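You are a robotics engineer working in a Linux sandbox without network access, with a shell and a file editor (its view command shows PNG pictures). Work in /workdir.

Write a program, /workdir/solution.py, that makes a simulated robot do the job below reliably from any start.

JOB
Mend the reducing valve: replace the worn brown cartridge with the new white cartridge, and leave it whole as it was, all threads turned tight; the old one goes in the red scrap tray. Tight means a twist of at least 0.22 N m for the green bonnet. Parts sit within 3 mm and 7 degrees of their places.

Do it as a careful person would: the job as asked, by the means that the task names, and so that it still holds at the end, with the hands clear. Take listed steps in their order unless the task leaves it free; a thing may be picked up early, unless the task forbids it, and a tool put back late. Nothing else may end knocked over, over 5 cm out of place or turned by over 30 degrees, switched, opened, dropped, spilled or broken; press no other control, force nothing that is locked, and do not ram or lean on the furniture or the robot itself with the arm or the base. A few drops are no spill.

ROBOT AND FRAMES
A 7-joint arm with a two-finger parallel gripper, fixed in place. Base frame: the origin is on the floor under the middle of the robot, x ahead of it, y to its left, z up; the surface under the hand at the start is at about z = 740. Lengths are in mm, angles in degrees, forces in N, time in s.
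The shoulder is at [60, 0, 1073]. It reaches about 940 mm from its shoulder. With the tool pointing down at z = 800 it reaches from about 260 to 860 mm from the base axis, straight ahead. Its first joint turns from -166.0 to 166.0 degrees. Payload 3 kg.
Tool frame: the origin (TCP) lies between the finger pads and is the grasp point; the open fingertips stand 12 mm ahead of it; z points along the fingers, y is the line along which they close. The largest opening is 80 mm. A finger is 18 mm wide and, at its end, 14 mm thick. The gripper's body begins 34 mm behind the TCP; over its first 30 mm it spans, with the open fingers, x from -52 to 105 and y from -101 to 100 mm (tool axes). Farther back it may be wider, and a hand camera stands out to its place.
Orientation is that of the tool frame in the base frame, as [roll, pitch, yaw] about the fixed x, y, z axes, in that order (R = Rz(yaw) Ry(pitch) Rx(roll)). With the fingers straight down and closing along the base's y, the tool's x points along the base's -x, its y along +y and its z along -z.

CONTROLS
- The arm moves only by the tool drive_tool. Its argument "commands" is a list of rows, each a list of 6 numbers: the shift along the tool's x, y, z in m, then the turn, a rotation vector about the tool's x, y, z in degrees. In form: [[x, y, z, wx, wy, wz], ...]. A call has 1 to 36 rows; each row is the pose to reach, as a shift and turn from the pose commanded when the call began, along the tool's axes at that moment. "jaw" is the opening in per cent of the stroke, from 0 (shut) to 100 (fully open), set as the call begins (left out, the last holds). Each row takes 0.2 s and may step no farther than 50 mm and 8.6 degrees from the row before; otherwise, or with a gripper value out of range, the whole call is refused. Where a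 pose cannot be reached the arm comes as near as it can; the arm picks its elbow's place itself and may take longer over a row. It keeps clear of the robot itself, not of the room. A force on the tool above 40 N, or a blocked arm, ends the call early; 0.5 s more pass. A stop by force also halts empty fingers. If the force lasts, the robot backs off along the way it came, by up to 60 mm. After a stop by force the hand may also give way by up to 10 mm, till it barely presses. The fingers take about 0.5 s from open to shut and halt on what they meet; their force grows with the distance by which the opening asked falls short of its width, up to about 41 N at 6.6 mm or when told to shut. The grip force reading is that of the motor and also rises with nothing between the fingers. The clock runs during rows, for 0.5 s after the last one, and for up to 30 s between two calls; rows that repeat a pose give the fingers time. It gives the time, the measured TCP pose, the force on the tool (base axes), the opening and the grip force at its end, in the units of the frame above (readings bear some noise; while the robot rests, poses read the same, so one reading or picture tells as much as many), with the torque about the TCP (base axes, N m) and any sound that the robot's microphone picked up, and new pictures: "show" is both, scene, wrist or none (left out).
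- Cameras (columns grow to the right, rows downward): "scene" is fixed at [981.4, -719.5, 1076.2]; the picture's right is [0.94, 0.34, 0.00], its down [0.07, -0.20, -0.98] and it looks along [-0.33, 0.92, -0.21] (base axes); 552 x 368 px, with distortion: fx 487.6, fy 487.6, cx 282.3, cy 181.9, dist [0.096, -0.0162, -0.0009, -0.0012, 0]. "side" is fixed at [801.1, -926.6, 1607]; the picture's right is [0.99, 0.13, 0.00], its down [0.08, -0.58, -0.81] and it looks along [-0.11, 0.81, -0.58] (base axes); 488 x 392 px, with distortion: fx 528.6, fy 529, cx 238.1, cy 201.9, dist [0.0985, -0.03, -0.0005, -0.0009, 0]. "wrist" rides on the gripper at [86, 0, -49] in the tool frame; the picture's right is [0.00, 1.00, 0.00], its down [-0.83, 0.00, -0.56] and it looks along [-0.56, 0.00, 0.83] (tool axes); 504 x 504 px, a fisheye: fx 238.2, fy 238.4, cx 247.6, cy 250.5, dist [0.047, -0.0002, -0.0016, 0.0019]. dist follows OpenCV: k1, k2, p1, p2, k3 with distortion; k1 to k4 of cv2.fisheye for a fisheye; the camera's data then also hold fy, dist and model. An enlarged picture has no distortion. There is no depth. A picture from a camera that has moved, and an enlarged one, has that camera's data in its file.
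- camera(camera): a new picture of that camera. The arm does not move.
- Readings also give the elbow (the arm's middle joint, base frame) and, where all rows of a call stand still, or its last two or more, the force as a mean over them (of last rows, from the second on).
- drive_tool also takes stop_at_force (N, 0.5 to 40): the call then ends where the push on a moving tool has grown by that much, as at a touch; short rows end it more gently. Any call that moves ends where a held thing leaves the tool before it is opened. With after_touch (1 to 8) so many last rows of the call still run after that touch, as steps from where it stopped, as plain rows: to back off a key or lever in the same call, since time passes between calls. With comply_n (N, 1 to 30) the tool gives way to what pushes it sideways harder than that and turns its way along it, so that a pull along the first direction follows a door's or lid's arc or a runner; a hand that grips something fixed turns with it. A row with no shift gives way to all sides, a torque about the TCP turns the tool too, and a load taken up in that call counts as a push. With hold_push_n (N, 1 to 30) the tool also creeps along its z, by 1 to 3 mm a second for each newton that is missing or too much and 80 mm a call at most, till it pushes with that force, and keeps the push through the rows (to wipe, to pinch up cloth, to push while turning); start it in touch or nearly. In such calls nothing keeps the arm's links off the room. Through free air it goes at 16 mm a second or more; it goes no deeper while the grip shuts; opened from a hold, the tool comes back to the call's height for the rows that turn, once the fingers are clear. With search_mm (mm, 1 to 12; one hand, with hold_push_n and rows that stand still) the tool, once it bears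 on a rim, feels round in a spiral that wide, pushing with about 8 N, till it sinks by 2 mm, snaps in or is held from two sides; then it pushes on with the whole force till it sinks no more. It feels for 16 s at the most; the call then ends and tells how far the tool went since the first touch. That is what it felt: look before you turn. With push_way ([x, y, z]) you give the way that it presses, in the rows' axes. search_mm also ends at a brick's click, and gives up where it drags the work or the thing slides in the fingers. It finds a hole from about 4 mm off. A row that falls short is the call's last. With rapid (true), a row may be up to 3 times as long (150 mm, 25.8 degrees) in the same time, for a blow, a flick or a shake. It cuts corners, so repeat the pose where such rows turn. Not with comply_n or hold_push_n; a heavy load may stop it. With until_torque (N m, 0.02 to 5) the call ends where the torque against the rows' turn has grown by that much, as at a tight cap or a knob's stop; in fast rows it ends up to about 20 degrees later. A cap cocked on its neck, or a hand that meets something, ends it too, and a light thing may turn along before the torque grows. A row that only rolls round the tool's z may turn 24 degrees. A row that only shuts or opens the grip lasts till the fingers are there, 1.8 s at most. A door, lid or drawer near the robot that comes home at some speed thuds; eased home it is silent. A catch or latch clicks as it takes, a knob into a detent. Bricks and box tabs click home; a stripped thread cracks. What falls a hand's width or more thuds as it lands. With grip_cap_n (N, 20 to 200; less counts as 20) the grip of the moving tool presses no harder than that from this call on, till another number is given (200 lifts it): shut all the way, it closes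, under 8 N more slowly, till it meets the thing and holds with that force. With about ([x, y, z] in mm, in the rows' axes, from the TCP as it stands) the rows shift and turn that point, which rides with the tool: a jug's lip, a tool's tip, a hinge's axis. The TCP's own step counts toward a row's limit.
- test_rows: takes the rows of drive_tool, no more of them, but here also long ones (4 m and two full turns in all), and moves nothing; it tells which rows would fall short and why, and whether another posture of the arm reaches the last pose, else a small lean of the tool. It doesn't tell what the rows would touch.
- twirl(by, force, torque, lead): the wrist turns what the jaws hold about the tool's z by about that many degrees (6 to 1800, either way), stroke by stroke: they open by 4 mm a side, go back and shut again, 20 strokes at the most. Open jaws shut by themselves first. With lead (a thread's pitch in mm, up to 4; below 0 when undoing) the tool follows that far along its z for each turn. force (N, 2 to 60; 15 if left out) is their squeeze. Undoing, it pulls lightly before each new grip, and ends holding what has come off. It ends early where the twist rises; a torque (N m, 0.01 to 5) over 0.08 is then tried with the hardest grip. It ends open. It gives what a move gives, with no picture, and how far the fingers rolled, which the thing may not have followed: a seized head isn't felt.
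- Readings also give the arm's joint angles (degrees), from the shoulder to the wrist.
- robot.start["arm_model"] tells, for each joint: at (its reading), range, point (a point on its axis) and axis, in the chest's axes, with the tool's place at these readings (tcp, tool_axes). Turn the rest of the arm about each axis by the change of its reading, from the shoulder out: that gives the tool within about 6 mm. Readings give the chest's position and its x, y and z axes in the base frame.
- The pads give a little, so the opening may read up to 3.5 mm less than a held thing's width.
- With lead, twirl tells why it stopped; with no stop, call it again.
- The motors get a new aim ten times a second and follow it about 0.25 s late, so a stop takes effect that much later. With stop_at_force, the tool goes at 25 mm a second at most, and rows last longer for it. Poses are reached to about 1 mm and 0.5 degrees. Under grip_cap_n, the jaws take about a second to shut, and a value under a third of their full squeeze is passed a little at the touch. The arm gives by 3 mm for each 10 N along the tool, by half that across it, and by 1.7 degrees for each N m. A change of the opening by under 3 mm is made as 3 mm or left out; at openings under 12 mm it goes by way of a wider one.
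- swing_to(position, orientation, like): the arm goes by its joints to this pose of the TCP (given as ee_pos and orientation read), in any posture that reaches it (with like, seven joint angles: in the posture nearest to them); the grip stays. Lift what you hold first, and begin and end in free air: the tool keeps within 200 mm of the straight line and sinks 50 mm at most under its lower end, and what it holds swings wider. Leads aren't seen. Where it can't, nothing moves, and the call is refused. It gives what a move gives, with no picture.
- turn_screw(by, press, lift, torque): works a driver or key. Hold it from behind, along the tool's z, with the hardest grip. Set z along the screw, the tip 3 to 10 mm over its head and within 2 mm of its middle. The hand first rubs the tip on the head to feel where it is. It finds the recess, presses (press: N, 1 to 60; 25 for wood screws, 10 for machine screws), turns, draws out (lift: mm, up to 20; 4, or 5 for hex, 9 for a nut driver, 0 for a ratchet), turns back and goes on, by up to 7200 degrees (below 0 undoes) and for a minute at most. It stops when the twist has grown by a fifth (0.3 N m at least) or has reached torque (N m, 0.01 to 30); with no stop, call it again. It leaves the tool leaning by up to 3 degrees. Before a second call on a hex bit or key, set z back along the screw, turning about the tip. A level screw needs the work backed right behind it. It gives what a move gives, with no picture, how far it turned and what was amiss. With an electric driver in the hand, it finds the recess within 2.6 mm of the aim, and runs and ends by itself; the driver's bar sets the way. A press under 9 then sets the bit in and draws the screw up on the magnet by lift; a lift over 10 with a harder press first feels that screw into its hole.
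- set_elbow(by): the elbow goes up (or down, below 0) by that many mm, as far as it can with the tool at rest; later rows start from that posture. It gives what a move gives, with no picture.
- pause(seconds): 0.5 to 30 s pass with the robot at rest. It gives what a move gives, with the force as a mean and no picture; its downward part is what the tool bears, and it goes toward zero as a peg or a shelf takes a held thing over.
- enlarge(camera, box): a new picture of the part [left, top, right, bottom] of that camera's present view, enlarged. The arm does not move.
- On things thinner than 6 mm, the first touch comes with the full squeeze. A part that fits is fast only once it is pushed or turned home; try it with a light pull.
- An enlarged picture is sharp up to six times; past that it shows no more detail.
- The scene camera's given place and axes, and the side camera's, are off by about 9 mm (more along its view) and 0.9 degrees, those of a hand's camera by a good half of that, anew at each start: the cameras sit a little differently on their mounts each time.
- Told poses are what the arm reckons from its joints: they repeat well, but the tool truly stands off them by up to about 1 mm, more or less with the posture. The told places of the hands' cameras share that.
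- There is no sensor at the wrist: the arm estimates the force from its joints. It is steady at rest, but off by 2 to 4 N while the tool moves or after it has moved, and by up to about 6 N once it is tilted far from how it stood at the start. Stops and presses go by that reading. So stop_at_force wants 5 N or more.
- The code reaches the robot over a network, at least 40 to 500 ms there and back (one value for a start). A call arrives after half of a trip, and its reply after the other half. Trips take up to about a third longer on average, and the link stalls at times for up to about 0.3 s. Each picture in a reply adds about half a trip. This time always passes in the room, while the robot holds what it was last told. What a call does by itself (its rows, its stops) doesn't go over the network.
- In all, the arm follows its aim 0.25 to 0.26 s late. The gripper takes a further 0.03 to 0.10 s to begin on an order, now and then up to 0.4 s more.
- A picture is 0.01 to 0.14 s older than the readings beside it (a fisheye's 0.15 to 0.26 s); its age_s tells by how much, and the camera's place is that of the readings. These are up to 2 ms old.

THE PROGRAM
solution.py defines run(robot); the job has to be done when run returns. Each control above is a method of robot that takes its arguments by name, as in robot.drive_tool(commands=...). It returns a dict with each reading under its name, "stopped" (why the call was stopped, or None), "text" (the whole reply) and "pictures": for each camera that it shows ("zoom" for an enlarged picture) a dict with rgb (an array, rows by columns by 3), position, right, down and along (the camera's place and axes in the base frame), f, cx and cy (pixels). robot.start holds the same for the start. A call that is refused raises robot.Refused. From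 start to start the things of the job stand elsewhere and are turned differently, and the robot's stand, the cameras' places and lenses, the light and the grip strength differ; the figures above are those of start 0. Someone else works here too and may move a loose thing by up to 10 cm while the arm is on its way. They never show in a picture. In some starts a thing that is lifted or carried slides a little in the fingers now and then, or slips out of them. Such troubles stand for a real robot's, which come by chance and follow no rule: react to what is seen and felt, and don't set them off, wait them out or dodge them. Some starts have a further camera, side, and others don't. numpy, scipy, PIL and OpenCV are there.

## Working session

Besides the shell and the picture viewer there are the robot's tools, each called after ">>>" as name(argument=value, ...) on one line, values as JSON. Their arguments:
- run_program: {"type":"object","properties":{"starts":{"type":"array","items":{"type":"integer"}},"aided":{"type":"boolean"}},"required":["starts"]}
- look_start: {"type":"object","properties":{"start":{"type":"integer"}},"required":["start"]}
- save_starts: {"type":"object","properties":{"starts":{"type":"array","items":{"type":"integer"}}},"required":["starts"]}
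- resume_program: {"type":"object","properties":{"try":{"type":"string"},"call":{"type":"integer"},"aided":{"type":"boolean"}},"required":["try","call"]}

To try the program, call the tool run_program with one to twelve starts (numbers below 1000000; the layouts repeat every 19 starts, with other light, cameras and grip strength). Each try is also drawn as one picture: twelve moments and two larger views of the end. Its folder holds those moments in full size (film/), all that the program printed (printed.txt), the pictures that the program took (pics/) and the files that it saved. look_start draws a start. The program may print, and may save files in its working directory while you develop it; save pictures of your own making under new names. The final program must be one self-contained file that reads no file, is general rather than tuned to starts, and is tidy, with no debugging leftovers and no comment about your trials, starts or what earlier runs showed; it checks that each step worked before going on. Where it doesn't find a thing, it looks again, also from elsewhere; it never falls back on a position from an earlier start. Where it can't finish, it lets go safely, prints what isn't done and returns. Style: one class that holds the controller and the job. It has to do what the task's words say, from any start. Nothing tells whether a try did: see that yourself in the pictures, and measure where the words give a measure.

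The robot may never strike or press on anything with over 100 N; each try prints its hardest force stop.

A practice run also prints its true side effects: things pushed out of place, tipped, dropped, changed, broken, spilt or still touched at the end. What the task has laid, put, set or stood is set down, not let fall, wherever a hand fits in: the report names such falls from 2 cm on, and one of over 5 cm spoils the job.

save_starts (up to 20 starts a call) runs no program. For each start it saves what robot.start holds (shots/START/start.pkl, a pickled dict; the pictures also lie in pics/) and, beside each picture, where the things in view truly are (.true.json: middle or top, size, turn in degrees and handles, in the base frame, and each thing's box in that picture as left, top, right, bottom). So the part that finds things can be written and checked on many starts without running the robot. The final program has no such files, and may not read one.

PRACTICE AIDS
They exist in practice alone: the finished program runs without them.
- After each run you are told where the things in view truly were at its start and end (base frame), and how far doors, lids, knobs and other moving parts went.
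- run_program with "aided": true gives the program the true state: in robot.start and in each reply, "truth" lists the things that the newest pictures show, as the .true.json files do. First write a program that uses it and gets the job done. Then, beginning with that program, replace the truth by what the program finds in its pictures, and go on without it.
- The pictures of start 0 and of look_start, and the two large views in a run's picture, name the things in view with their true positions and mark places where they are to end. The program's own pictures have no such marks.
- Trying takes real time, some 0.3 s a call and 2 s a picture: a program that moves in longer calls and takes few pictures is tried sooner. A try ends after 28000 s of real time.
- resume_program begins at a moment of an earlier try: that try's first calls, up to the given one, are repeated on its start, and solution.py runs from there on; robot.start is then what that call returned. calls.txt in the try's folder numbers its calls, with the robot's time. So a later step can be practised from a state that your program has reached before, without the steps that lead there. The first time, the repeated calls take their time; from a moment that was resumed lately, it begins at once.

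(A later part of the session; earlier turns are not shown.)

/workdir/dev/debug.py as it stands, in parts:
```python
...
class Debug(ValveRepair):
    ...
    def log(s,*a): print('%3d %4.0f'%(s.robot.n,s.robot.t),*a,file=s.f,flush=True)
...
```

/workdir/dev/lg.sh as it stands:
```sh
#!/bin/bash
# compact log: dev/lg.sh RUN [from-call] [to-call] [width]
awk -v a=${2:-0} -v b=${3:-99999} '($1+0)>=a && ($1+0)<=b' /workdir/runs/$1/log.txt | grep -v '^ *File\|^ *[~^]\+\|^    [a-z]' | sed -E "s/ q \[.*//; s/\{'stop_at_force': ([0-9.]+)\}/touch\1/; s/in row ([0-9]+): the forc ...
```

>>> run_program(starts=[19,20,21,22,23,24,25,26,27,28], aided=true)

```text
start 19: the program ran to its end; ended at 644 s after 306 calls; force stops 0; side effects: none; picture: runs/027_start19/film.png
truly, at the start (base frame, mm): reducing valve body middle [762.0, 156.0, 788.0], turned -39.0 degrees; white cartridge middle [910.0, -138.0, 775.0], turned -7.0 degrees; yellow scale ring middle [762.0, 156.0, 898.0], turned -39.0 degrees; green bonnet middle [762.0, 156.0, 864.0], turned -39.0 degrees; red setting knob middle [762.0, 156.0, 913.0], turned -39.0 degrees; red scrap tray top [547.0, 301.0, 753.0], turned -45.0 degrees; red scrap tray middle [547.0, 301.0, 764.0], turned -45.0 degrees; leaflet middle [776.0, 432.0, 882.0], turned -45.0 degrees
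truly, at the end (base frame, mm): reducing valve body middle [762.0, 156.0, 788.0], turned -39.0 degrees; white cartridge middle [681.0, 159.0, 784.0], turned 51.0 degrees; blue slip ring middle [814.0, -113.0, 754.0], turned -120.0 degrees; steel spring middle [639.0, 24.0, 767.0], turned -64.0 degrees; brass spring cup middle [576.0, 162.0, 759.0], turned -35.0 degrees; yellow scale ring middle [626.0, 100.0, 753.0], turned -72.0 degrees; green bonnet middle [764.0, -25.0, 798.0], turned -126.0 degrees; red setting knob middle [688.0, 38.0, 759.0], turned -48.0 degrees; worn brown cartridge middle [548.0, 299.0, 779.0], turned -20.0 degrees; red scrap tray top [547.0, 301.0, 753.0], turned -45.0 degrees; grey kitting board middle [806.0, 178.0, 744.0], turned -45.0 degrees; red scrap tray middle [547.0, 301.0, 764.0], turned -45.0 degrees; leaflet middle [776.0, 432.0, 882.0], turned -45.0 degrees
Not done, as the fingers missed the new cartridge. Not yet in place: new cartridge, slip ring, spring, spring cup, bonnet, scale ring, setting knob.

start 20: the program ran to its end; ended at 1282 s after 529 calls; force stops 0; side effects: rv ring on the floor; picture: runs/027_start20/film.png
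truly, at the start (base frame, mm): reducing valve body middle [755.0, 218.0, 788.0], turned -78.0 degrees; white cartridge middle [812.0, 2.0, 775.0], turned -155.0 degrees; yellow scale ring middle [755.0, 218.0, 898.0], turned -78.0 degrees; green bonnet middle [755.0, 218.0, 864.0], turned -78.0 degrees; red setting knob middle [755.0, 218.0, 913.0], turned -78.0 degrees; red scrap tray top [553.0, 427.0, 753.0], turned -45.0 degrees
truly, at the end (base frame, mm): reducing valve body middle [755.0, 218.0, 788.0], turned -78.0 degrees; white cartridge middle [755.0, 218.0, 829.0], turned -137.0 degrees; steel spring middle [751.0, 37.0, 767.0], turned -33.0 degrees; brass spring cup middle [674.0, 375.0, 759.0], turned 176.0 degrees; yellow scale ring middle [613.0, 289.0, 753.0], turned 173.0 degrees; green bonnet middle [649.0, 161.0, 798.0], turned -154.0 degrees; red setting knob middle [612.0, 213.0, 759.0], turned -119.0 degrees; worn brown cartridge middle [552.0, 430.0, 779.0], turned -53.0 degrees; red scrap tray top [553.0, 427.0, 753.0], turned -45.0 degrees; grey kitting board middle [811.0, 302.0, 744.0], turned -45.0 degrees; leaflet middle [782.0, 556.0, 882.0], turned -45.0 degrees; red scrap tray middle [553.0, 427.0, 764.0], turned -45.0 degrees
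Not done, as the slip ring was not found. Not yet in place: slip ring, spring, spring cup, bonnet, scale ring, setting knob.

start 21: the program ran to its end; ended at 2615 s after 948 calls; force stops 0; side effects: rv knob on the floor; picture: runs/027_start21/film.png
truly, at the start (base frame, mm): reducing valve body middle [657.0, 166.0, 788.0], turned -63.0 degrees; white cartridge middle [900.0, -25.0, 775.0], turned -78.0 degrees; yellow scale ring middle [657.0, 166.0, 898.0], turned -63.0 degrees; green bonnet middle [657.0, 166.0, 864.0], turned -63.0 degrees; red setting knob middle [657.0, 166.0, 913.0], turned -63.0 degrees; red scrap tray top [505.0, 376.0, 753.0], turned -47.0 degrees
truly, at the end (base frame, mm): reducing valve body middle [657.0, 166.0, 788.0], turned -63.0 degrees; white cartridge middle [900.0, -25.0, 775.0], turned -78.0 degrees; yellow scale ring middle [657.0, 166.0, 898.0], turned -63.0 degrees; green bonnet middle [657.0, 166.0, 864.0], turned -63.0 degrees; red setting knob middle [720.0, 1703.0, 17.0], turned -132.0 degrees; red scrap tray top [505.0, 376.0, 753.0], turned -47.0 degrees; red scrap tray middle [505.0, 376.0, 764.0], turned -47.0 degrees; leaflet middle [737.0, 499.0, 882.0], turned -47.0 degrees; grey kitting board middle [759.0, 245.0, 744.0], turned -47.0 degrees
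Not done, as the setting knob was not found. Not yet in place: worn cartridge, new cartridge, setting knob.

start 22: the program ran to its end; ended at 2261 s after 964 calls; force stops 0; side effects: rv knob on the floor; picture: runs/027_start22/film.png
truly, at the start (base frame, mm): reducing valve body middle [585.0, 192.0, 788.0], turned -32.0 degrees; white cartridge middle [730.0, -27.0, 775.0], turned -2.0 degrees; yellow scale ring middle [585.0, 192.0, 898.0], turned -32.0 degrees; green bonnet middle [585.0, 192.0, 864.0], turned -32.0 degrees; red setting knob middle [585.0, 192.0, 913.0], turned -32.0 degrees; red scrap tray top [440.0, 388.0, 753.0], turned -47.0 degrees; red scrap tray middle [440.0, 388.0, 764.0], turned -47.0 degrees; leaflet middle [673.0, 510.0, 882.0], turned -47.0 degrees
truly, at the end (base frame, mm): reducing valve body middle [585.0, 192.0, 788.0], turned -32.0 degrees; white cartridge middle [730.0, -27.0, 775.0], turned -2.0 degrees; yellow scale ring middle [584.0, 192.0, 898.0], turned -32.0 degrees; green bonnet middle [585.0, 192.0, 864.0], turned -32.0 degrees; red setting knob middle [-1783.0, -488.0, 17.0], turned 168.0 degrees; red scrap tray top [440.0, 388.0, 753.0], turned -47.0 degrees; leaflet middle [673.0, 510.0, 882.0], turned -47.0 degrees; red scrap tray middle [440.0, 388.0, 764.0], turned -47.0 degrees; grey kitting board middle [694.0, 255.0, 744.0], turned -47.0 degrees
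Not done, as the setting knob was not found. Not yet in place: worn cartridge, new cartridge, setting knob.

start 23: the program ran to its end; ended at 632 s after 283 calls; force stops 3, the hardest at 49 N; side effects: none; picture: runs/027_start23/film.png
truly, at the start (base frame, mm): reducing valve body middle [526.0, 252.0, 788.0], turned -57.0 degrees; white cartridge middle [733.0, 40.0, 775.0], turned 176.0 degrees; yellow scale ring middle [526.0, 252.0, 898.0], turned -57.0 degrees; green bonnet middle [526.0, 252.0, 864.0], turned -57.0 degrees; red setting knob middle [526.0, 252.0, 913.0], turned -57.0 degrees; red scrap tray top [390.0, 468.0, 753.0], turned -46.0 degrees; grey kitting board middle [646.0, 340.0, 744.0], turned -46.0 degrees; red scrap tray middle [390.0, 468.0, 764.0], turned -46.0 degrees
truly, at the end (base frame, mm): reducing valve body middle [526.0, 252.0, 788.0], turned -57.0 degrees; white cartridge middle [644.0, 397.0, 771.0], turned -123.0 degrees; blue slip ring middle [763.0, 288.0, 754.0], turned -64.0 degrees; steel spring middle [700.0, 162.0, 767.0], turned -85.0 degrees; brass spring cup middle [650.0, 112.0, 759.0], turned -119.0 degrees; yellow scale ring middle [688.0, 237.0, 753.0], turned 25.0 degrees; green bonnet middle [580.0, 357.0, 798.0], turned -92.0 degrees; red setting knob middle [652.0, 312.0, 759.0], turned 62.0 degrees; worn brown cartridge middle [388.0, 476.0, 779.0], turned -33.0 degrees; red scrap tray top [390.0, 468.0, 753.0], turned -46.0 degrees; leaflet middle [646.0, 618.0, 882.0], turned -41.0 degrees; grey kitting board middle [646.0, 340.0, 744.0], turned -46.0 degrees; red scrap tray middle [390.0, 468.0, 764.0], turned -46.0 degrees
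Not done, as the fingers missed the new cartridge. Not yet in place: new cartridge, slip ring, spring, spring cup, bonnet, scale ring, setting knob.

start 24: the program ran to its end; ended at 2764 s after 1094 calls; force stops 0; side effects: rv cartridge on the floor; picture: runs/027_start24/film.png
truly, at the start (base frame, mm): reducing valve body middle [734.0, 241.0, 788.0], turned -52.0 degrees; white cartridge middle [915.0, 82.0, 775.0], turned -20.0 degrees; yellow scale ring middle [734.0, 241.0, 898.0], turned -52.0 degrees; green bonnet middle [734.0, 241.0, 864.0], turned -52.0 degrees; red setting knob middle [734.0, 241.0, 913.0], turned -52.0 degrees; red scrap tray top [585.0, 425.0, 753.0], turned -46.0 degrees; red scrap tray middle [585.0, 425.0, 764.0], turned -46.0 degrees
truly, at the end (base frame, mm): reducing valve body middle [734.0, 241.0, 788.0], turned -52.0 degrees; white cartridge middle [1153.0, -542.0, 22.0], turned -111.0 degrees; blue slip ring middle [825.0, 1.0, 754.0], turned -42.0 degrees; steel spring middle [550.0, 288.0, 767.0], turned -157.0 degrees; brass spring cup middle [700.0, 89.0, 759.0], turned -49.0 degrees; yellow scale ring middle [812.0, 63.0, 753.0], turned -142.0 degrees; green bonnet middle [638.0, 188.0, 798.0], turned -146.0 degrees; red setting knob middle [587.0, 237.0, 759.0], turned -93.0 degrees; worn brown cartridge middle [585.0, 428.0, 779.0], turned -32.0 degrees; red scrap tray top [585.0, 425.0, 753.0], turned -46.0 degrees; red scrap tray middle [585.0, 425.0, 764.0], turned -46.0 degrees; grey kitting board middle [840.0, 295.0, 744.0], turned -46.0 degrees; leaflet middle [817.0, 549.0, 882.0], turned -46.0 degrees
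Not done, as the new cartridge was not found. Not yet in place: new cartridge, slip ring, spring, spring cup, bonnet, scale ring, setting knob.

start 25: the program ran to its end; ended at 2937 s after 1010 calls; force stops 0; side effects: rv bonnet on the floor; picture: runs/027_start25/film.png
truly, at the start (base frame, mm): reducing valve body middle [644.0, 431.0, 788.0], turned -31.0 degrees; white cartridge middle [742.0, 253.0, 775.0], turned 8.0 degrees; yellow scale ring middle [644.0, 431.0, 898.0], turned -31.0 degrees; green bonnet middle [644.0, 431.0, 864.0], turned -31.0 degrees; red setting knob middle [644.0, 431.0, 913.0], turned -31.0 degrees; red scrap tray top [447.0, 537.0, 753.0], turned -42.0 degrees
truly, at the end (base frame, mm): reducing valve body middle [644.0, 431.0, 788.0], turned -31.0 degrees; white cartridge middle [742.0, 254.0, 775.0], turned 8.0 degrees; blue slip ring middle [644.0, 432.0, 835.0], turned -31.0 degrees; steel spring middle [644.0, 432.0, 853.0], turned -31.0 degrees; brass spring cup middle [645.0, 433.0, 875.0], turned -31.0 degrees; yellow scale ring middle [472.0, 301.0, 753.0], turned -73.0 degrees; green bonnet middle [412.0, 312.0, 26.0], turned 69.0 degrees; red setting knob middle [558.0, 297.0, 759.0], turned -32.0 degrees; worn brown cartridge middle [644.0, 431.0, 829.0], turned -31.0 degrees; red scrap tray top [447.0, 537.0, 753.0], turned -42.0 degrees; grey kitting board middle [710.0, 425.0, 744.0], turned -42.0 degrees; leaflet middle [670.0, 677.0, 882.0], turned -42.0 degrees; red scrap tray middle [447.0, 537.0, 764.0], turned -42.0 degrees
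Not done, as the bonnet was not found. Not yet in place: worn cartridge, new cartridge, bonnet, scale ring, setting knob.

start 26: the program ran to its end; ended at 858 s after 304 calls; force stops 3, the hardest at 42 N; side effects: none; picture: runs/027_start26/film.png
truly, at the start (base frame, mm): reducing valve body middle [712.0, 197.0, 788.0], turned -43.0 degrees; white cartridge middle [857.0, 54.0, 775.0], turned 141.0 degrees; yellow scale ring middle [712.0, 197.0, 898.0], turned -43.0 degrees; green bonnet middle [712.0, 197.0, 864.0], turned -43.0 degrees; red setting knob middle [712.0, 197.0, 913.0], turned -43.0 degrees; red scrap tray top [549.0, 344.0, 753.0], turned -42.0 degrees
truly, at the end (base frame, mm): reducing valve body middle [712.0, 197.0, 788.0], turned -43.0 degrees; white cartridge middle [857.0, 54.0, 775.0], turned 141.0 degrees; blue slip ring middle [712.0, 197.0, 835.0], turned -39.0 degrees; steel spring middle [712.0, 197.0, 853.0], turned -43.0 degrees; brass spring cup middle [712.0, 198.0, 875.0], turned -43.0 degrees; yellow scale ring middle [617.0, 166.0, 753.0], turned -147.0 degrees; green bonnet middle [776.0, 330.0, 775.0], turned 36.0 degrees; red setting knob middle [774.0, -17.0, 759.0], turned -150.0 degrees; worn brown cartridge middle [712.0, 197.0, 829.0], turned -43.0 degrees; red scrap tray top [549.0, 344.0, 753.0], turned -42.0 degrees; leaflet middle [794.0, 510.0, 882.0], turned -39.0 degrees; grey kitting board middle [813.0, 234.0, 744.0], turned -42.0 degrees; red scrap tray middle [549.0, 344.0, 764.0], turned -42.0 degrees
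Not done, as the fingers missed the bonnet. Not yet in place: worn cartridge, new cartridge, bonnet, scale ring, setting knob.

start 27: the program ran to its end; ended at 658 s after 288 calls; force stops 1, the hardest at 40 N; side effects: none; picture: runs/027_start27/film.png
truly, at the start (base frame, mm): reducing valve body middle [644.0, 222.0, 788.0], turned -52.0 degrees; white cartridge middle [741.0, 330.0, 775.0], turned -82.0 degrees; yellow scale ring middle [644.0, 222.0, 898.0], turned -52.0 degrees; green bonnet middle [644.0, 222.0, 864.0], turned -52.0 degrees; red setting knob middle [644.0, 222.0, 913.0], turned -52.0 degrees; red scrap tray top [514.0, 448.0, 753.0], turned -47.0 degrees; red scrap tray middle [514.0, 448.0, 764.0], turned -47.0 degrees
truly, at the end (base frame, mm): reducing valve body middle [644.0, 222.0, 788.0], turned -52.0 degrees; white cartridge middle [741.0, 330.0, 775.0], turned -82.0 degrees; blue slip ring middle [644.0, 222.0, 835.0], turned -52.0 degrees; steel spring middle [645.0, 223.0, 853.0], turned -53.0 degrees; brass spring cup middle [638.0, 114.0, 766.0], turned -40.0 degrees; yellow scale ring middle [788.0, 238.0, 753.0], turned 125.0 degrees; green bonnet middle [801.0, 35.0, 798.0], turned -135.0 degrees; red setting knob middle [539.0, 356.0, 759.0], turned -22.0 degrees; worn brown cartridge middle [644.0, 222.0, 829.0], turned -52.0 degrees; red scrap tray top [514.0, 448.0, 753.0], turned -47.0 degrees; grey kitting board middle [767.0, 315.0, 744.0], turned -47.0 degrees
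Not done, as the fingers missed the spring cup. Not yet in place: worn cartridge, new cartridge, spring cup, bonnet, scale ring, setting knob.

start 28: the program ran to its end; ended at 273 s after 117 calls; force stops 0; side effects: none; picture: runs/027_start28/film.png
truly, at the start (base frame, mm): reducing valve body middle [565.0, 172.0, 788.0], turned -43.0 degrees; white cartridge middle [779.0, 56.0, 775.0], turned -141.0 degrees; yellow scale ring middle [565.0, 172.0, 898.0], turned -43.0 degrees; green bonnet middle [565.0, 172.0, 864.0], turned -43.0 degrees; red setting knob middle [565.0, 172.0, 913.0], turned -43.0 degrees; red scrap tray top [435.0, 411.0, 753.0], turned -48.0 degrees; red scrap tray middle [435.0, 411.0, 764.0], turned -48.0 degrees
truly, at the end (base frame, mm): reducing valve body middle [565.0, 172.0, 788.0], turned -43.0 degrees; white cartridge middle [779.0, 56.0, 775.0], turned -141.0 degrees; yellow scale ring middle [565.0, 172.0, 898.0], turned -43.0 degrees; green bonnet middle [565.0, 172.0, 864.0], turned -43.0 degrees; red setting knob middle [908.0, 398.0, 766.0], turned -26.0 degrees; red scrap tray top [435.0, 411.0, 753.0], turned -48.0 degrees; leaflet middle [670.0, 530.0, 882.0], turned -48.0 degrees; grey kitting board middle [687.0, 275.0, 744.0], turned -48.0 degrees; red scrap tray middle [435.0, 411.0, 764.0], turned -48.0 degrees
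Not done, as the setting knob lies out of reach. Not yet in place: worn cartridge, new cartridge, setting knob.
```

```bash
cd /workdir; cat > dev/dr.sh <<'EOF'
#!/bin/bash
# drop digest: dev/dr.sh RUNDIR [maxlines]
grep -h "PHASE\|DROP\| pose \|take\|grip \|!! in\|SET_DOWN\|MOVED\|Error\|END\|the force on the tool was\|blocked\|out of reach" /workdir/runs/$1/log.txt | awk '/DROP/{on=1} /PHASE/{print} on' | grep -v "harness drop\|grip bonnet True" | sed -E 's/ +/ /g; s/ F \[.*off/ off/; s/ q \[.*//; s/ cpu .*//; s/ at \[[^]]*\] ->//; s/RuntimeError //; s/\.0 / /g' | cut -c1-150 | head -${2:-60}
EOF
chmod +x dev/dr.sh; for s in 19 23 26; do echo == $s; dev/dr.sh 027_start$s 50; done
```

```text
== 19
 0 0 PHASE 1
179 369 DROP new real [678.3 141.7] d 84
189 388 pose new [655.2 166.8 801. ] slope 118 head -33 score 0.20 true [681. 159. 747.] tilt 71 ERR [-6.7 -4.8 21.6]
202 424 pose new [702.2 146.2 775.4] slope 71 head 149 score 0.70 true [681. 159. 747.] tilt 71 ERR [ 0.1 -0.2 14.8]
205 436 take new [662.9 169.4 791. ] yaw 149 lean -50
210 444 !! in pick the fingers missed the new cartridge
216 454 pose new [702.2 146.3 774.9] slope 71 head 149 score 0.66 true [681. 159. 747.] tilt 71 ERR [ 0. -0. 14.2]
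219 466 take new [662.5 169.7 790.3] yaw -31 lean 28
224 472 !! in pick the fingers missed the new cartridge
230 482 pose new [702. 146.3 775.2] slope 71 head 149 score 0.68 true [681. 159. 747.] tilt 71 ERR [-0.1 -0. 14.6]
233 494 take new [662.7 169.3 790.9] yaw 149 lean -20
237 500 !! in pick the fingers missed the new cartridge
243 509 pose new [701.9 146.1 775. ] slope 71 head 149 score 0.72 true [681. 159. 747.] tilt 71 ERR [-0.2 -0.3 14.4]
246 521 take new [663.5 169.5 790.7] yaw -31 lean -20
251 527 !! in pick the fingers missed the new cartridge
257 536 pose new [701.9 146.1 775.5] slope 71 head 149 score 0.55 true [681. 159. 747.] tilt 71 ERR [-0.1 -0.2 14.9]
260 550 take new [662.6 169.5 791.5] yaw 149 lean -50
265 556 !! in pick the fingers missed the new cartridge
271 566 pose new [701.9 146. 774.9] slope 71 head 149 score 0.66 true [681. 159. 747.] tilt 71 ERR [-0.2 -0.3 14.2]
274 579 take new [662.6 169.6 790.6] yaw -31 lean 28
279 586 !! in pick the fingers missed the new cartridge
285 595 pose new [701.9 146.2 775.3] slope 71 head 149 score 0.65 true [681. 159. 747.] tilt 71 ERR [-0.2 -0.2 14.7]
288 606 take new [663.2 169.7 791.2] yaw 149 lean 15
292 612 !! in pick the fingers missed the new cartridge
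298 621 pose new [702. 146.1 775. ] slope 71 head 149 score 0.72 true [681. 159. 747.] tilt 71 ERR [-0.1 -0.3 14.3]
301 635 take new [662.7 169.2 790.6] yaw 149 lean -20
305 641 !! in pick the fingers missed the new cartridge
306 644 END real 738
== 23
 0 0 PHASE 1
182 370 DROP new real [522. 295.8] d 44
192 388 pose new [521.1 312.8 782.3] slope 120 head -166 score 0.13 true [643. 397. 733.] tilt 72 ERR [-143.8 -89.7 16.6]
205 425 pose new [655.7 376.7 762.3] slope 71 head 121 score 0.64 true [643. 397. 733.] tilt 72 ERR [ 0. 0.9 15.6]
208 440 take new [633.1 416.9 777.6] yaw 121 lean -50
209 444 !! MOVED leaflet [621.0, 594.0, 882.0] -46 [622.0, 596.0, 882.0] -46.0
209 444 !! in pick the arm was stopped on its way
210 453 !! MOVED leaflet [622.0, 596.0, 882.0] -46 [626.0, 598.0, 882.0] -45.0
212 454 take new [632.4 416.2 777.6] yaw -58 lean 28
213 458 !! MOVED leaflet [626.0, 598.0, 882.0] -45 [628.0, 600.0, 882.0] -45.0
213 458 !! in pick the arm was stopped on its way
214 465 !! MOVED leaflet [628.0, 600.0, 882.0] -45 [631.0, 602.0, 882.0] -44.0
216 466 take new [632.8 416. 777.6] yaw 121 lean -20
218 472 !! MOVED leaflet [632.0, 603.0, 882.0] -44 [636.0, 607.0, 882.0] -43.0
218 472 !! in pick the arm was stopped on its way
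221 477 take new [633.4 416.2 777.6] yaw 121 lean -50
222 482 !! MOVED leaflet [636.0, 607.0, 882.0] -43 [644.0, 616.0, 882.0] -41.0
226 487 !! in pick the fingers missed the new cartridge
232 500 pose new [655.5 376.5 762.4] slope 71 head 121 score 0.63 true [644. 397. 733.] tilt 71 ERR [-1.1 0.6 15.8]
235 512 take new [632.2 415.9 778. ] yaw -58 lean 15
240 523 !! in pick the fingers missed the new cartridge
246 534 pose new [655.4 376.6 761.9] slope 71 head 121 score 0.71 true [644. 397. 733.] tilt 71 ERR [-1.1 0.7 15.3]
249 548 take new [632.4 416. 777.5] yaw 122 lean -20
254 560 !! in pick the fingers missed the new cartridge
260 572 pose new [655.6 376.6 762.1] slope 71 head 121 score 0.67 true [644. 397. 733.] tilt 71 ERR [-1. 0.7 15.4]
263 587 take new [632.2 414.8 777.8] yaw 122 lean 28
268 595 !! in pick the fingers missed the new cartridge
274 608 pose new [655.7 376.6 762.5] slope 71 head 121 score 0.72 true [644. 397. 733.] tilt 71 ERR [-0.9 0.7 15.9]
277 620 take new [632.4 414.8 778.2] yaw -58 lean -20
282 628 !! in pick the fingers missed the new cartridge
283 632 END real 677
== 26
 0 0 PHASE 0
 32 76 DROP knob lean 40 [666.7 54. ] d 150
 33 82 drive {} 26 [664.9, 53.6, 837.9] [-179.9, 39.9, 178.9] F [-0.4, 0.5, 0.8] M [0.11, 0.13, 0.08] gap 0 22.3 in row 24: the held thing left the to
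 41 96 pose knob [684.2 49.7 783.4] slope 161 head 8 score 0.06 true [735. 45. 749.] tilt 180 ERR [-47.7 5.2 10.6]
 54 132 pose knob [735. 45.5 769.2] slope 180 head 16 score 0.63 true [735. 45. 749.] tilt 180 ERR [0. 0.5 0.1]
 57 139 take knob [733.9 45.8 765.4] yaw 49 lean 28
 60 146 grip knob True 32.7 28.2 off [-0.1 0.3 0.3]
 61 148 SET_DOWN [662.5 75. 748.8] -82.9 -53.8
 72 179 pose knob [659.5 62.4 766.3] slope 90 head 95 score 0.66 true [659. 72. 742.] tilt 90 ERR [-0.5 0.3 7.3]
 75 192 take knob [657.8 74.3 766.4] yaw -85 lean -20
 78 200 grip knob True 33.1 28.1 off [-0.3 0.8 0.2]
 79 202 SET_DOWN [775. 0. 748.8] -90 -56.0
 89 223 pose knob [773.8 -16.6 749.2] slope 0 head 92 score 0.73 true [774. -17. 749.] tilt 0 ERR [-0.2 0.4 0.1]
 92 231 take scale [711.2 197.6 906.3] yaw 62 lean 0
 96 238 grip scale True 44.9 28.2 off [0.3 0.1 0.2]
 98 243 DROP scale real [644.6 179.6] d 69
108 263 pose scale [616.5 166.7 749. ] slope 0 head -130 score 0.78 true [617. 166. 749.] tilt 180 ERR [-0.5 0.7 -0.1]
111 270 take bonnet [711.2 197.6 882.8] yaw 62 lean 0
146 357 DROP bonnet real [701.8 245.4] d 49
156 378 pose bonnet [638.1 237. 787.9] slope 93 head 51 score 0.11 true [775. 328. 728.] tilt 97 ERR [-106.2 -53. 29.4]
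169 421 pose bonnet [807.3 292.7 781. ] slope 98 head 132 score 0.50 true [775. 328. 728.] tilt 97 ERR [-0.4 0.6 20.6]
172 439 take bonnet [762.3 344.3 771.8] yaw -48 lean 15
173 443 !! MOVED leaflet [770.0, 486.0, 882.0] -42 [778.0, 492.0, 882.0] -40.0
174 444 !! MOVED leaflet [778.0, 492.0, 882.0] -40 [779.0, 494.0, 882.0] -40.0
174 444 !! in pick the arm was stopped on its way
175 452 !! MOVED leaflet [779.0, 494.0, 882.0] -40 [781.0, 495.0, 882.0] -40.0
177 454 take bonnet [765.2 345.5 771.8] yaw 132 lean -50
178 459 !! in pick the arm was stopped on its way
179 463 !! MOVED leaflet [782.0, 496.0, 882.0] -40 [786.0, 500.0, 882.0] -39.0
181 465 take bonnet [763.7 344.4 771.8] yaw 126 lean -20
186 474 !! in pick the fingers missed the bonnet
192 489 pose bonnet [808.5 294.2 781.8] slope 98 head 133 score 0.49 true [776. 329. 727.] tilt 98 ERR [-0.6 0.6 21.9]
193 502 drive {} 10 [752.8, 321.9, 1097.2] [-178.8, 0.5, 134.7] F [-0.3, 1.6, -0.4] M [-0.61, 0.28, -0.01] gap 80 0 ['out of reach, approached as far 
193 502 !! in survey the arm was stopped on its way
193 502 !! in find the arm was stopped on its way
199 513 pose bonnet [808.4 294.1 781.9] slope 98 head 133 score 0.50 true [776. 329. 727.] tilt 98 ERR [-0.6 0.5 22. ]
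212 556 pose bonnet [808.6 294.3 782.1] slope 98 head 133 score 0.52 true [776. 329. 727.] tilt 98 ERR [-0.5 0.7 22.2]
215 574 take bonnet [764.5 345.7 772.3] yaw 133 lean -50
217 580 !! MOVED leaflet [789.0, 503.0, 882.0] -39 [793.0, 508.0, 882.0] -39.0
217 580 !! in pick the arm was stopped on its way
220 590 take bonnet [762.8 345.5 772.3] yaw -47 lean 28
225 601 !! in pick the fingers missed the bonnet
231 614 pose bonnet [808.3 294.2 781.8] slope 98 head 133 score 0.47 true [776. 330. 727.] tilt 98 ERR [-0.7 -0.3 21.9]
244 656 pose bonnet [808.3 294.2 781.8] slope 98 head 133 score 0.44 true [776. 330. 727.] tilt 98 ERR [-0.7 -0.3 21.9]
250 676 pose bonnet [726.4 254.7 864.6] slope 136 head 44 score 0.12 true [776. 330. 727.] tilt 98 ERR [-25.1 -51.5 64. ]
256 696 pose bonnet [648.6 174.5 873.5] slope 92 head 23 score 0.12 true [776. 330. 727.] tilt 98 ERR [ -82.2 -136.6 116.7]
262 718 pose bonnet [794.9 312.1 775.7] slope 74 head -53 score 0.14 true [776. 330. 727.] tilt 98 ERR [ 47.3 -55.4 20.7]
268 739 pose bonnet [668. 237.3 834.3] slope 153 head 140 score 0.11 true [776. 330. 727.] tilt 98 ERR [-124.9 -78.3 17.8]
271 757 take bonnet [763.3 344.7 772. ] yaw 133 lean -20
276 768 !! in pick the fingers missed the bonnet
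```

```bash
cd /workdir; for s in 20 21 22 24 25 27 28; do echo == $s; dev/dr.sh 027_start$s 400 | grep -v "score 0\.[0-2]" | head -42; done | cut -c1-135
```

```text
== 20
 0 0 PHASE 1
166 358 DROP new lean -60 [586.6 268.3] d 175
167 365 drive {} 31 [605.3, 271.6, 912.2] [179.8, -54.0, -168.4] F [-0.9, -0.5, -0.4] M [0.13, -0.36, -0.25] gap 12.8 39 ['out of reach
180 390 pose new [754.8 219.1 803.5] slope 0 head -47 score 0.59 true [755. 218. 803.] tilt 0 ERR [-0.1 1. 0.4]
186 406 take slip [524.1 287.4 762.9] yaw 77 lean 0
189 411 grip slip True 43.2 38.2 off [-0.4 0.1 -0.4]
190 413 DROP slip lean -45 [696.9 174.5] d 72
213 467 pose slip [754.6 218.6 830.9] slope 14 head -101 score 0.30 true [ 446. -225. 0.] tilt 0 ERR [308.4 442.4 825.4]
241 540 !! in find the slip ring was not found
282 646 !! in find the slip ring was not found
323 750 !! in find the slip ring was not found
336 784 pose slip [754.7 218.8 830.6] slope 14 head -102 score 0.30 true [ 446. -225. 0.] tilt 0 ERR [308.5 442.6 825.3]
349 818 pose slip [754.9 218.7 830.8] slope 13 head -108 score 0.30 true [ 446. -225. 0.] tilt 0 ERR [308.6 442.6 825.6]
364 856 !! in find the slip ring was not found
405 961 !! in find the slip ring was not found
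446 1065 !! in find the slip ring was not found
487 1169 !! in find the slip ring was not found
528 1274 !! in find the slip ring was not found
529 1282 END real 1231
== 21
 0 0 PHASE 0
 33 84 DROP knob real [599.1 169.2] d 57
156 418 !! in find the setting knob was not found
212 576 pose knob [453.3 324.8 767.4] slope 60 head 43 score 0.30 true [ 720. 1703. -5.] tilt 90 ERR [ -260.5 -1372.2 757.7]
269 735 !! in find the setting knob was not found
382 1050 !! in find the setting knob was not found
495 1364 !! in find the setting knob was not found
608 1675 !! in find the setting knob was not found
721 1985 !! in find the setting knob was not found
834 2294 !! in find the setting knob was not found
947 2606 !! in find the setting knob was not found
948 2614 END real 2427
== 22
 0 0 PHASE 0
 33 68 DROP knob real [557.8 128.4] d 69
 56 122 pose knob [391.1 390.7 761.6] slope 88 head -137 score 0.31 true [-1783. -488. -3.] tilt 90 ERR [2166.8 871.9 747.6]
 93 210 pose knob [398.5 342.2 772.6] slope 73 head 43 score 0.30 true [-1783. -488. -3.] tilt 90 ERR [2188.5 836.7 759.3]
 99 222 pose knob [396.5 345.1 767.2] slope 71 head 43 score 0.37 true [-1783. -488. -3.] tilt 90 ERR [2186.5 839.5 754.1]
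117 267 pose knob [382.1 394.8 768.3] slope 51 head -138 score 0.35 true [-1783. -488. -3.] tilt 90 ERR [2159.4 877.6 758.1]
158 364 !! in pick the setting knob is not at its place
214 494 pose knob [391.4 347.1 774.7] slope 71 head 43 score 0.30 true [-1783. -488. -3.] tilt 90 ERR [2181.3 841.6 761.6]
232 537 pose knob [360. 367.5 773.2] slope 61 head 43 score 0.31 true [-1783. -488. -3.] tilt 90 ERR [2149.3 861.5 761.4]
277 645 !! in find the setting knob was not found
390 916 !! in find the setting knob was not found
464 1091 pose knob [389.8 389.9 761.1] slope 89 head -137 score 0.32 true [-1783. -488. -3.] tilt 90 ERR [2165.5 871.1 747.1]
497 1169 pose knob [487.6 397.3 765.9] slope 134 head 43 score 0.30 true [-1783. -488. -3.] tilt 90 ERR [2275.9 890.2 744.1]
503 1181 !! in find the setting knob was not found
516 1214 pose knob [391.5 390.1 759.4] slope 88 head -137 score 0.35 true [-1783. -488. -3.] tilt 90 ERR [2167.1 871.2 745.4]
618 1455 !! in pick the setting knob is not at its place
680 1596 pose knob [404.3 366.8 773. ] slope 106 head -132 score 0.30 true [-1783. -488. -3.] tilt 90 ERR [2180.8 847.6 754.8]
737 1729 !! in find the setting knob was not found
850 1990 !! in find the setting knob was not found
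957 2242 pose knob [451.1 421.8 785.7] slope 68 head 43 score 0.32 true [-1783. -488. -3.] tilt 90 ERR [2240.9 916.1 772.9]
963 2253 !! in find the setting knob was not found
964 2261 END real 2283
== 24
 0 0 PHASE 1
179 366 DROP new real [568.5 244.9] d 165
302 688 !! in find the new cartridge was not found
415 985 !! in find the new cartridge was not found
528 1282 !! in find the new cartridge was not found
641 1578 !! in find the new cartridge was not found
754 1872 !! in find the new cartridge was not found
867 2166 !! in find the new cartridge was not found
980 2463 !! in find the new cartridge was not found
1093 2754 !! in find the new cartridge was not found
1094 2764 END real 3090
== 25
 0 0 PHASE 0
 32 69 DROP knob lean -60 [574.8 374.7] d 89
 42 91 pose knob [547.6 396.1 768.9] slope 180 head -6 score 0.61 true [548. 396. 749.] tilt 180 ERR [-0.4 0.1 -0.2]
 45 99 take knob [547.6 395.5 765.1] yaw 69 lean 28
 49 108 grip knob True 33.2 40.9 off [-0.3 0. -0.5]
 50 110 SET_DOWN [562.5 312.5 748.9] 181.9 -53.8
 61 137 pose knob [549. 319.9 766.1] slope 90 head 2 score 0.68 true [560. 319. 743.] tilt 90 ERR [-1. 1.2 6.1]
 64 148 take knob [561.1 320. 766.1] yaw 182 lean 0
 68 155 grip knob True 32.9 40.8 off [ 0.3 -0. 0.5]
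 69 157 SET_DOWN [575. 300. 748.9] 180.2 -56.0
 79 184 pose knob [563.1 301.5 748.9] slope 0 head 70 score 0.78 true [564. 301. 749.] tilt 0 ERR [-0.9 0.5 -0.1]
 82 190 take scale [643.2 432.1 906.4] yaw 82 lean 0
 85 195 grip scale True 45.6 40.5 off [ 0.2 0.3 -0.1]
 87 200 DROP scale lean -45 [504.5 329.5] d 172
110 253 pose scale [471.1 301.5 748.7] slope 1 head -151 score 0.71 true [471. 301. 749.] tilt 0 ERR [ 0.1 0.5 -0.5]
113 260 take bonnet [643.2 432.1 882.9] yaw 82 lean 0
149 341 DROP bonnet real [604.6 332.2] d 107
266 691 !! in find the bonnet was not found
373 1014 !! in find the bonnet was not found
480 1336 !! in find the bonnet was not found
587 1655 !! in find the bonnet was not found
694 1974 !! in find the bonnet was not found
801 2294 !! in find the bonnet was not found
908 2616 !! in find the bonnet was not found
1009 2924 !! in find the bonnet was not found
1010 2937 END real 3440
== 27
 0 0 PHASE 0
 32 68 DROP knob real [528.6 372.7] d 190
 42 86 pose knob [476.3 374.7 785.3] slope 67 head 43 score 0.34 true [541. 356. 749.] tilt 0 ERR [-57.9 25. 20.6]
 55 118 pose knob [540.7 355.8 749.6] slope 0 head 50 score 0.73 true [541. 356. 749.] tilt 0 ERR [-0.3 -0.2 0.6]
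 58 125 take scale [643.6 221.5 906.8] yaw 66 lean 0
 61 130 grip scale True 46 36.9 off [-0. -0.5 -0.6]
 63 135 DROP scale lean 40 [643.4 268. ] d 47
 86 186 pose scale [659.3 319.1 756.8] slope 21 head 38 score 0.82 true [661. 321. 745.] tilt 21 ERR [-0.5 -0.9 3.5]
 89 194 take scale [660.7 320.5 764.4] yaw 38 lean -20
 93 202 grip scale True 44.9 35.5 off [0.1 0.2 0.5]
 94 204 SET_DOWN [787.5 237.5 749.3] 168.1 0.7
103 225 take bonnet [643.6 221.5 883.3] yaw 66 lean 0
139 306 DROP bonnet lean -45 [574.9 389.6] d 182
149 327 pose bonnet [594.8 349.9 775. ] slope 66 head 140 score 0.53 true [561. 379. 737.] tilt 67 ERR [-0.7 -0.3 11.3]
152 340 take bonnet [546.2 390.2 802.2] yaw -40 lean 0
157 350 SET_DOWN [800. 37.5 749.3] -87.1 -65.0
169 376 take cup [644.1 221.6 878.8] yaw 66 lean 0
172 381 grip cup True 32 36 off [0.2 0.3 0.1]
174 386 DROP cup lean -60 [636.4 138.5] d 83
184 408 pose cup [642.3 116.8 758.1] slope 35 head -142 score 0.77 true [638. 114. 747.] tilt 35 ERR [-0.2 -0.7 1.8]
187 420 take cup [639.7 114.9 765.1] yaw 38 lean 28
192 430 !! in pick the fingers missed the spring cup
198 442 pose cup [642.2 116.9 758.3] slope 35 head -142 score 0.81 true [638. 114. 747.] tilt 35 ERR [-0.3 -0.7 1.9]
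201 454 take cup [639.5 114.6 765.2] yaw 38 lean 28
206 465 !! in pick the fingers missed the spring cup
212 476 pose cup [642.1 116.9 758.5] slope 35 head -141 score 0.78 true [638. 114. 747.] tilt 35 ERR [-0.4 -0.7 2.1]
215 487 take cup [640. 115.2 762.6] yaw 39 lean 0
219 494 !! in pick the fingers missed the spring cup
225 505 pose cup [642.2 116.9 758.1] slope 35 head -142 score 0.78 true [638. 114. 747.] tilt 35 ERR [-0.4 -0.6 1.7]
228 517 take cup [639.5 114.7 765. ] yaw 38 lean 28
232 527 !! in pick the fingers missed the spring cup
238 539 pose cup [642.2 116.8 758.3] slope 35 head -142 score 0.81 true [638. 114. 747.] tilt 35 ERR [-0.3 -0.8 2. ]
241 550 take cup [639.9 115.1 762.5] yaw 38 lean 0
245 557 !! in pick the fingers missed the spring cup
251 568 pose cup [642.2 117. 758.4] slope 35 head -142 score 0.78 true [638. 114. 747.] tilt 35 ERR [-0.3 -0.6 2. ]
254 580 take cup [640.3 115.7 765.5] yaw 41 lean -35
259 588 !! in pick the fingers missed the spring cup
265 600 pose cup [642.2 116.9 758.3] slope 35 head -142 score 0.78 true [638. 114. 747.] tilt 35 ERR [-0.3 -0.7 2. ]
268 612 take cup [639.4 114.6 765.3] yaw 38 lean 28
273 623 !! in pick the fingers missed the spring cup
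279 635 pose cup [642.2 116.8 758.2] slope 35 head -142 score 0.81 true [638. 114. 747.] tilt 35 ERR [-0.4 -0.7 1.9]
282 646 take cup [639.8 115.1 762.4] yaw 38 lean 0
== 28
 0 0 PHASE 0
 32 67 DROP knob real [713. 154.6] d 150
 55 118 pose knob [913.1 408.5 764.2] slope 90 head -118 score 0.41 true [908. 398. 749.] tilt 90 ERR [ 0.4 1.7 -1.8]
 73 162 pose knob [417.8 378.3 765.8] slope 89 head -142 score 0.30 true [908. 398. 749.] tilt 90 ERR [-498.1 -25.9 -0.2]
 79 174 pose knob [441.8 469.2 759.6] slope 52 head 42 score 0.32 true [908. 398. 749.] tilt 90 ERR [-460.4 76.5 -2.8]
 92 208 pose knob [913.4 408.7 763.2] slope 90 head -118 score 0.40 true [908. 398. 749.] tilt 90 ERR [ 0.7 1.9 -2.8]
 98 222 pose knob [384. 379. 763.8] slope 71 head 42 score 0.34 true [908. 398. 749.] tilt 90 ERR [-516.9 -12.7 -1.3]
116 268 !! in pick the setting knob lies out of reach
116 268 !! in pick the setting knob lies out of reach
116 268 !! in pick the setting knob lies out of reach
116 268 !! in pick the setting knob lies out of reach
116 268 !! in pick the setting knob lies out of reach
116 268 !! in pick the setting knob lies out of reach
116 268 !! in pick the setting knob lies out of reach
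116 268 !! in pick the setting knob lies out of reach
117 273 END real 273
```

```bash
cd /workdir; for f in $(grep -l "left the tool" runs/01[6-9]*/log.txt runs/02[0-6]*/log.txt runs/027*/log.txt); do echo == $f; grep -B4 -A1 "left the tool" $f | grep -v "^--" | sed -E 's/ +/ /g; s/ q \[.*//; s/ F \[[^]]*\] M \[[^]]*\]//' | cut -c1-170; done
```

```text
== runs/018_start2/log.txt
139 295 PUT_ON new
139 295 PICK new
141 300 locate new 1 [900.4 -24.1 749.1] shift [-0.3 -0.4 0. ] score 0.72 true [900. -25. 749.] tilt 0 ERR [0.4 0.9 0.1]
145 307 grip new True 12.7 44.4 F [-1.0, -1.0, 0.5] off [ 0. -0.1 -0. ]
146 309 drive {} 7 [900.2, -23.6, 822.2] [-179.8, 23.6, 178.4] gap 0.0 34.0 in row 7: the held thing left the tool; the commanded pose is now t []
146 309 !! in pick LookupError the new cartridge left the fingers
== runs/018_start4/log.txt
290 577 PICK knob
292 581 locate knob 1 [670.4 293.9 748.9] shift [ 0.4 -1.1 -0. ] score 0.86 true [670. 295. 749.] tilt 0 ERR [ 0.4 -1.1 -0.1]
296 587 grip knob True 32.9 32.1 F [0.0, -1.9, -0.2] off [-0.4 1.5 0.2]
297 590 SEAT knob
298 592 drive {} 21 [589.7, 298.5, 951.9] [179.9, 0.1, 1.2] gap 0.0 24.8 in row 12: the held thing left the tool; the commanded pose is now ['heard: thud']
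298 592 !! in seat LookupError the setting knob left the fingers
== runs/018_start5/log.txt
 98 225 drive {'stop_at_force': 7.0} 13 [729.9, 69.3, 762.7] [-179.9, 0.0, -143.9] gap 32.2 28.5 in row 12: the force on the tool changed by as much as was asked; t []
100 229 TAKE_OFF spring
102 232 locate body 1 [733.5 240.6 749.2] shift [-0.2 -0.4 0. ] score 0.66 true [734. 242. 749.] tilt 0 ERR [-0.5 -1.4 0.2]
105 238 grip spring True 23.0 28.3 F [0.5, -2.1, -0.4] off [ 0.3 -0.5 -0.3]
106 241 drive {} 14 [734.0, 240.0, 887.3] [-180.0, -0.2, -115.5] gap 0.0 22.4 in row 14: the held thing left the tool; the commanded pose is now []
106 241 !! in take_off LookupError the spring left the fingers
== runs/018_start6/log.txt
 33 72 TAKE_OFF scale
 35 75 locate body 1 [644. 431.8 749.4] shift [0.2 0.6 0. ] score 0.67 true [644. 431. 749.] tilt 0 ERR [0. 0.8 0.4]
 39 83 grip scale True 45.5 38.9 F [1.9, 0.7, 0.2] off [-0.2 -0.7 0.1]
 41 88 SET_DOWN [475. 370.] 71.71911922739059
 42 92 drive {} 15 [474.9, 369.4, 807.4] [-180.0, 0.1, -108.4] gap 0.0 30.3 in row 15: the held thing left the tool; the commanded pose is now []
 42 92 !! in set_down LookupError the scale ring left the fingers
== runs/026_start6/log.txt
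161 365 take new [742.1 254. 797.4] yaw 65 lean 0
164 370 grip new True 12.9 38.9 F [1.5, -0.3, 0.0] off [ 0.4 0.6 -0. ]
164 370 holds [ 0.7 48. 0. ]
165 373 SEAT new
166 375 drive {} 12 [727.5, 282.2, 891.8] [-180.0, 0.3, -111.9] gap 0.0 30.8 in row 5: the held thing left the tool; the commanded pose is now t []
166 375 LET_GO
== runs/027_start26/log.txt
 30 71 grip knob True 32.7 28.2 F [0.8, 0.9, -0.7] off [0.7 0.2 0.4]
 30 71 holds [ 0.5 13.9 0. ]
 31 75 drive {} 15 [711.0, 197.4, 937.8] [-179.9, -0.1, -118.2] gap 32.7 27.8 ['heard: pop']
 32 76 DROP knob lean 40 [666.7 54. ] d 150
 33 82 drive {} 26 [664.9, 53.6, 837.9] [-179.9, 39.9, 178.9] gap 0.0 22.3 in row 24: the held thing left the tool; the commanded pose is now ['heard: thud']
 33 82 LET_GO
```

```bash
cd /workdir; python3 - <<'EOF'
import cv2,glob,numpy as np
fs=['runs/027_start19/f202_pose_new.jpg','runs/027_start27/f184_pose_cup.jpg','runs/027_start23/f205_pose_new.jpg','runs/027_start26/f169_pose_bonnet.jpg']
cv2.imwrite('pics/m.png',np.vstack([cv2.resize(cv2.imread(f),(1200,400)) for f in fs]))
EOF
dev/lg.sh 027_start19 203 256 200 | grep drive; dev/lg.sh 027_start27 185 260 200 | grep "drive"; dev/lg.sh 027_start23 205 230 230 | grep "drive"
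```

```text
208 441 drive touch7.0 24 [662.5, 169.9, 822.4] [-179.8, -49.9, -30.8] F [0.4, -0.4, 2.8] M [0.18, 0.2, -0.02] gap 31.0 0.0 r6h 
222 470 drive touch7.0 24 [662.5, 169.2, 822.4] [179.8, 27.9, 149.1] F [0.0, 0.1, 0.8] M [0.09, 0.12, -0.09] gap 31.0 0.1 r4h 
235 497 drive touch7.0 18 [662.6, 169.4, 822.4] [-180.0, -20.0, -31.1] F [-0.7, 0.1, 1.4] M [0.06, 0.05, 0.03] gap 31.0 0.0 r2h 
249 525 drive touch7.0 18 [664.2, 169.8, 822.3] [180.0, -19.8, 149.4] F [-0.6, 0.8, -0.1] M [-0.09, 0.04, -0.2] gap 31.0 0.4 r2h 
190 427 drive touch7.0 24 [639.2, 114.5, 770.7] [-179.8, 28.0, -141.6] F [0.4, -1.4, 0.8] M [0.0, -0.13, -0.08] gap 49.9 0.5 r23 
204 462 drive touch7.0 24 [639.8, 114.4, 770.8] [-180.0, 27.9, -142.0] F [-0.9, -0.7, 2.2] M [-0.17, -0.1, -0.11] gap 49.9 0.2 r22 
217 491 drive touch7.0 6 [639.7, 115.2, 774.3] [180.0, 0.2, -141.2] F [-1.4, -1.5, 0.8] M [0.1, 0.04, -0.11] gap 49.9 0.0 in row 2: the force on the tool passed its limit at 40 N (the readi 
230 524 drive touch7.0 24 [639.7, 114.3, 770.9] [-179.9, 28.0, -142.0] F [-0.1, -1.7, 1.1] M [0.06, -0.03, -0.07] gap 49.9 0.1 r22 
243 554 drive touch7.0 6 [640.0, 114.5, 773.7] [-179.7, -0.1, -141.4] F [-0.2, -1.7, 1.5] M [0.15, -0.18, -0.22] gap 49.9 0.0 r3h 
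257 586 drive touch7.0 23 [643.0, 114.7, 800.8] [177.9, -31.7, -136.1] F [-0.6, -1.6, 1.3] M [0.22, -0.06, -0.01] gap 49.9 0.0 r5h 
209 444 drive {} 22 [637.9, 415.1, 870.9] [-169.3, -46.7, -67.6] F [4.2, 0.4, 0.7] M [-0.04, 0.75, -0.25] gap 31.1 0.0 in row 18: the force on the tool passed its limit at 49 N (the read 
213 458 drive {} 21 [637.0, 414.6, 836.2] [173.8, 25.2, 120.3] F [2.1, -0.6, -0.8] M [-0.01, 0.38, -0.02] gap 31.1 0.1 in row 21: the force on the tool passed its limit at 42 N (the read 
218 472 drive {} 3 [634.8, 418.7, 820.3] [-176.3, -19.4, -60.3] F [1.1, 0.3, -2.6] M [-0.28, 0.36, 0.14] gap 31.1 0.1 in row 2: the force on the tool passed its limit at 40 N (the readi 
224 484 drive touch7.0 24 [634.1, 417.5, 812.6] [-177.1, -49.2, -61.4] F [5.4, 1.8, -1.0] M [-0.29, 0.51, -0.56] gap 31.1 0.1 r4h 
```

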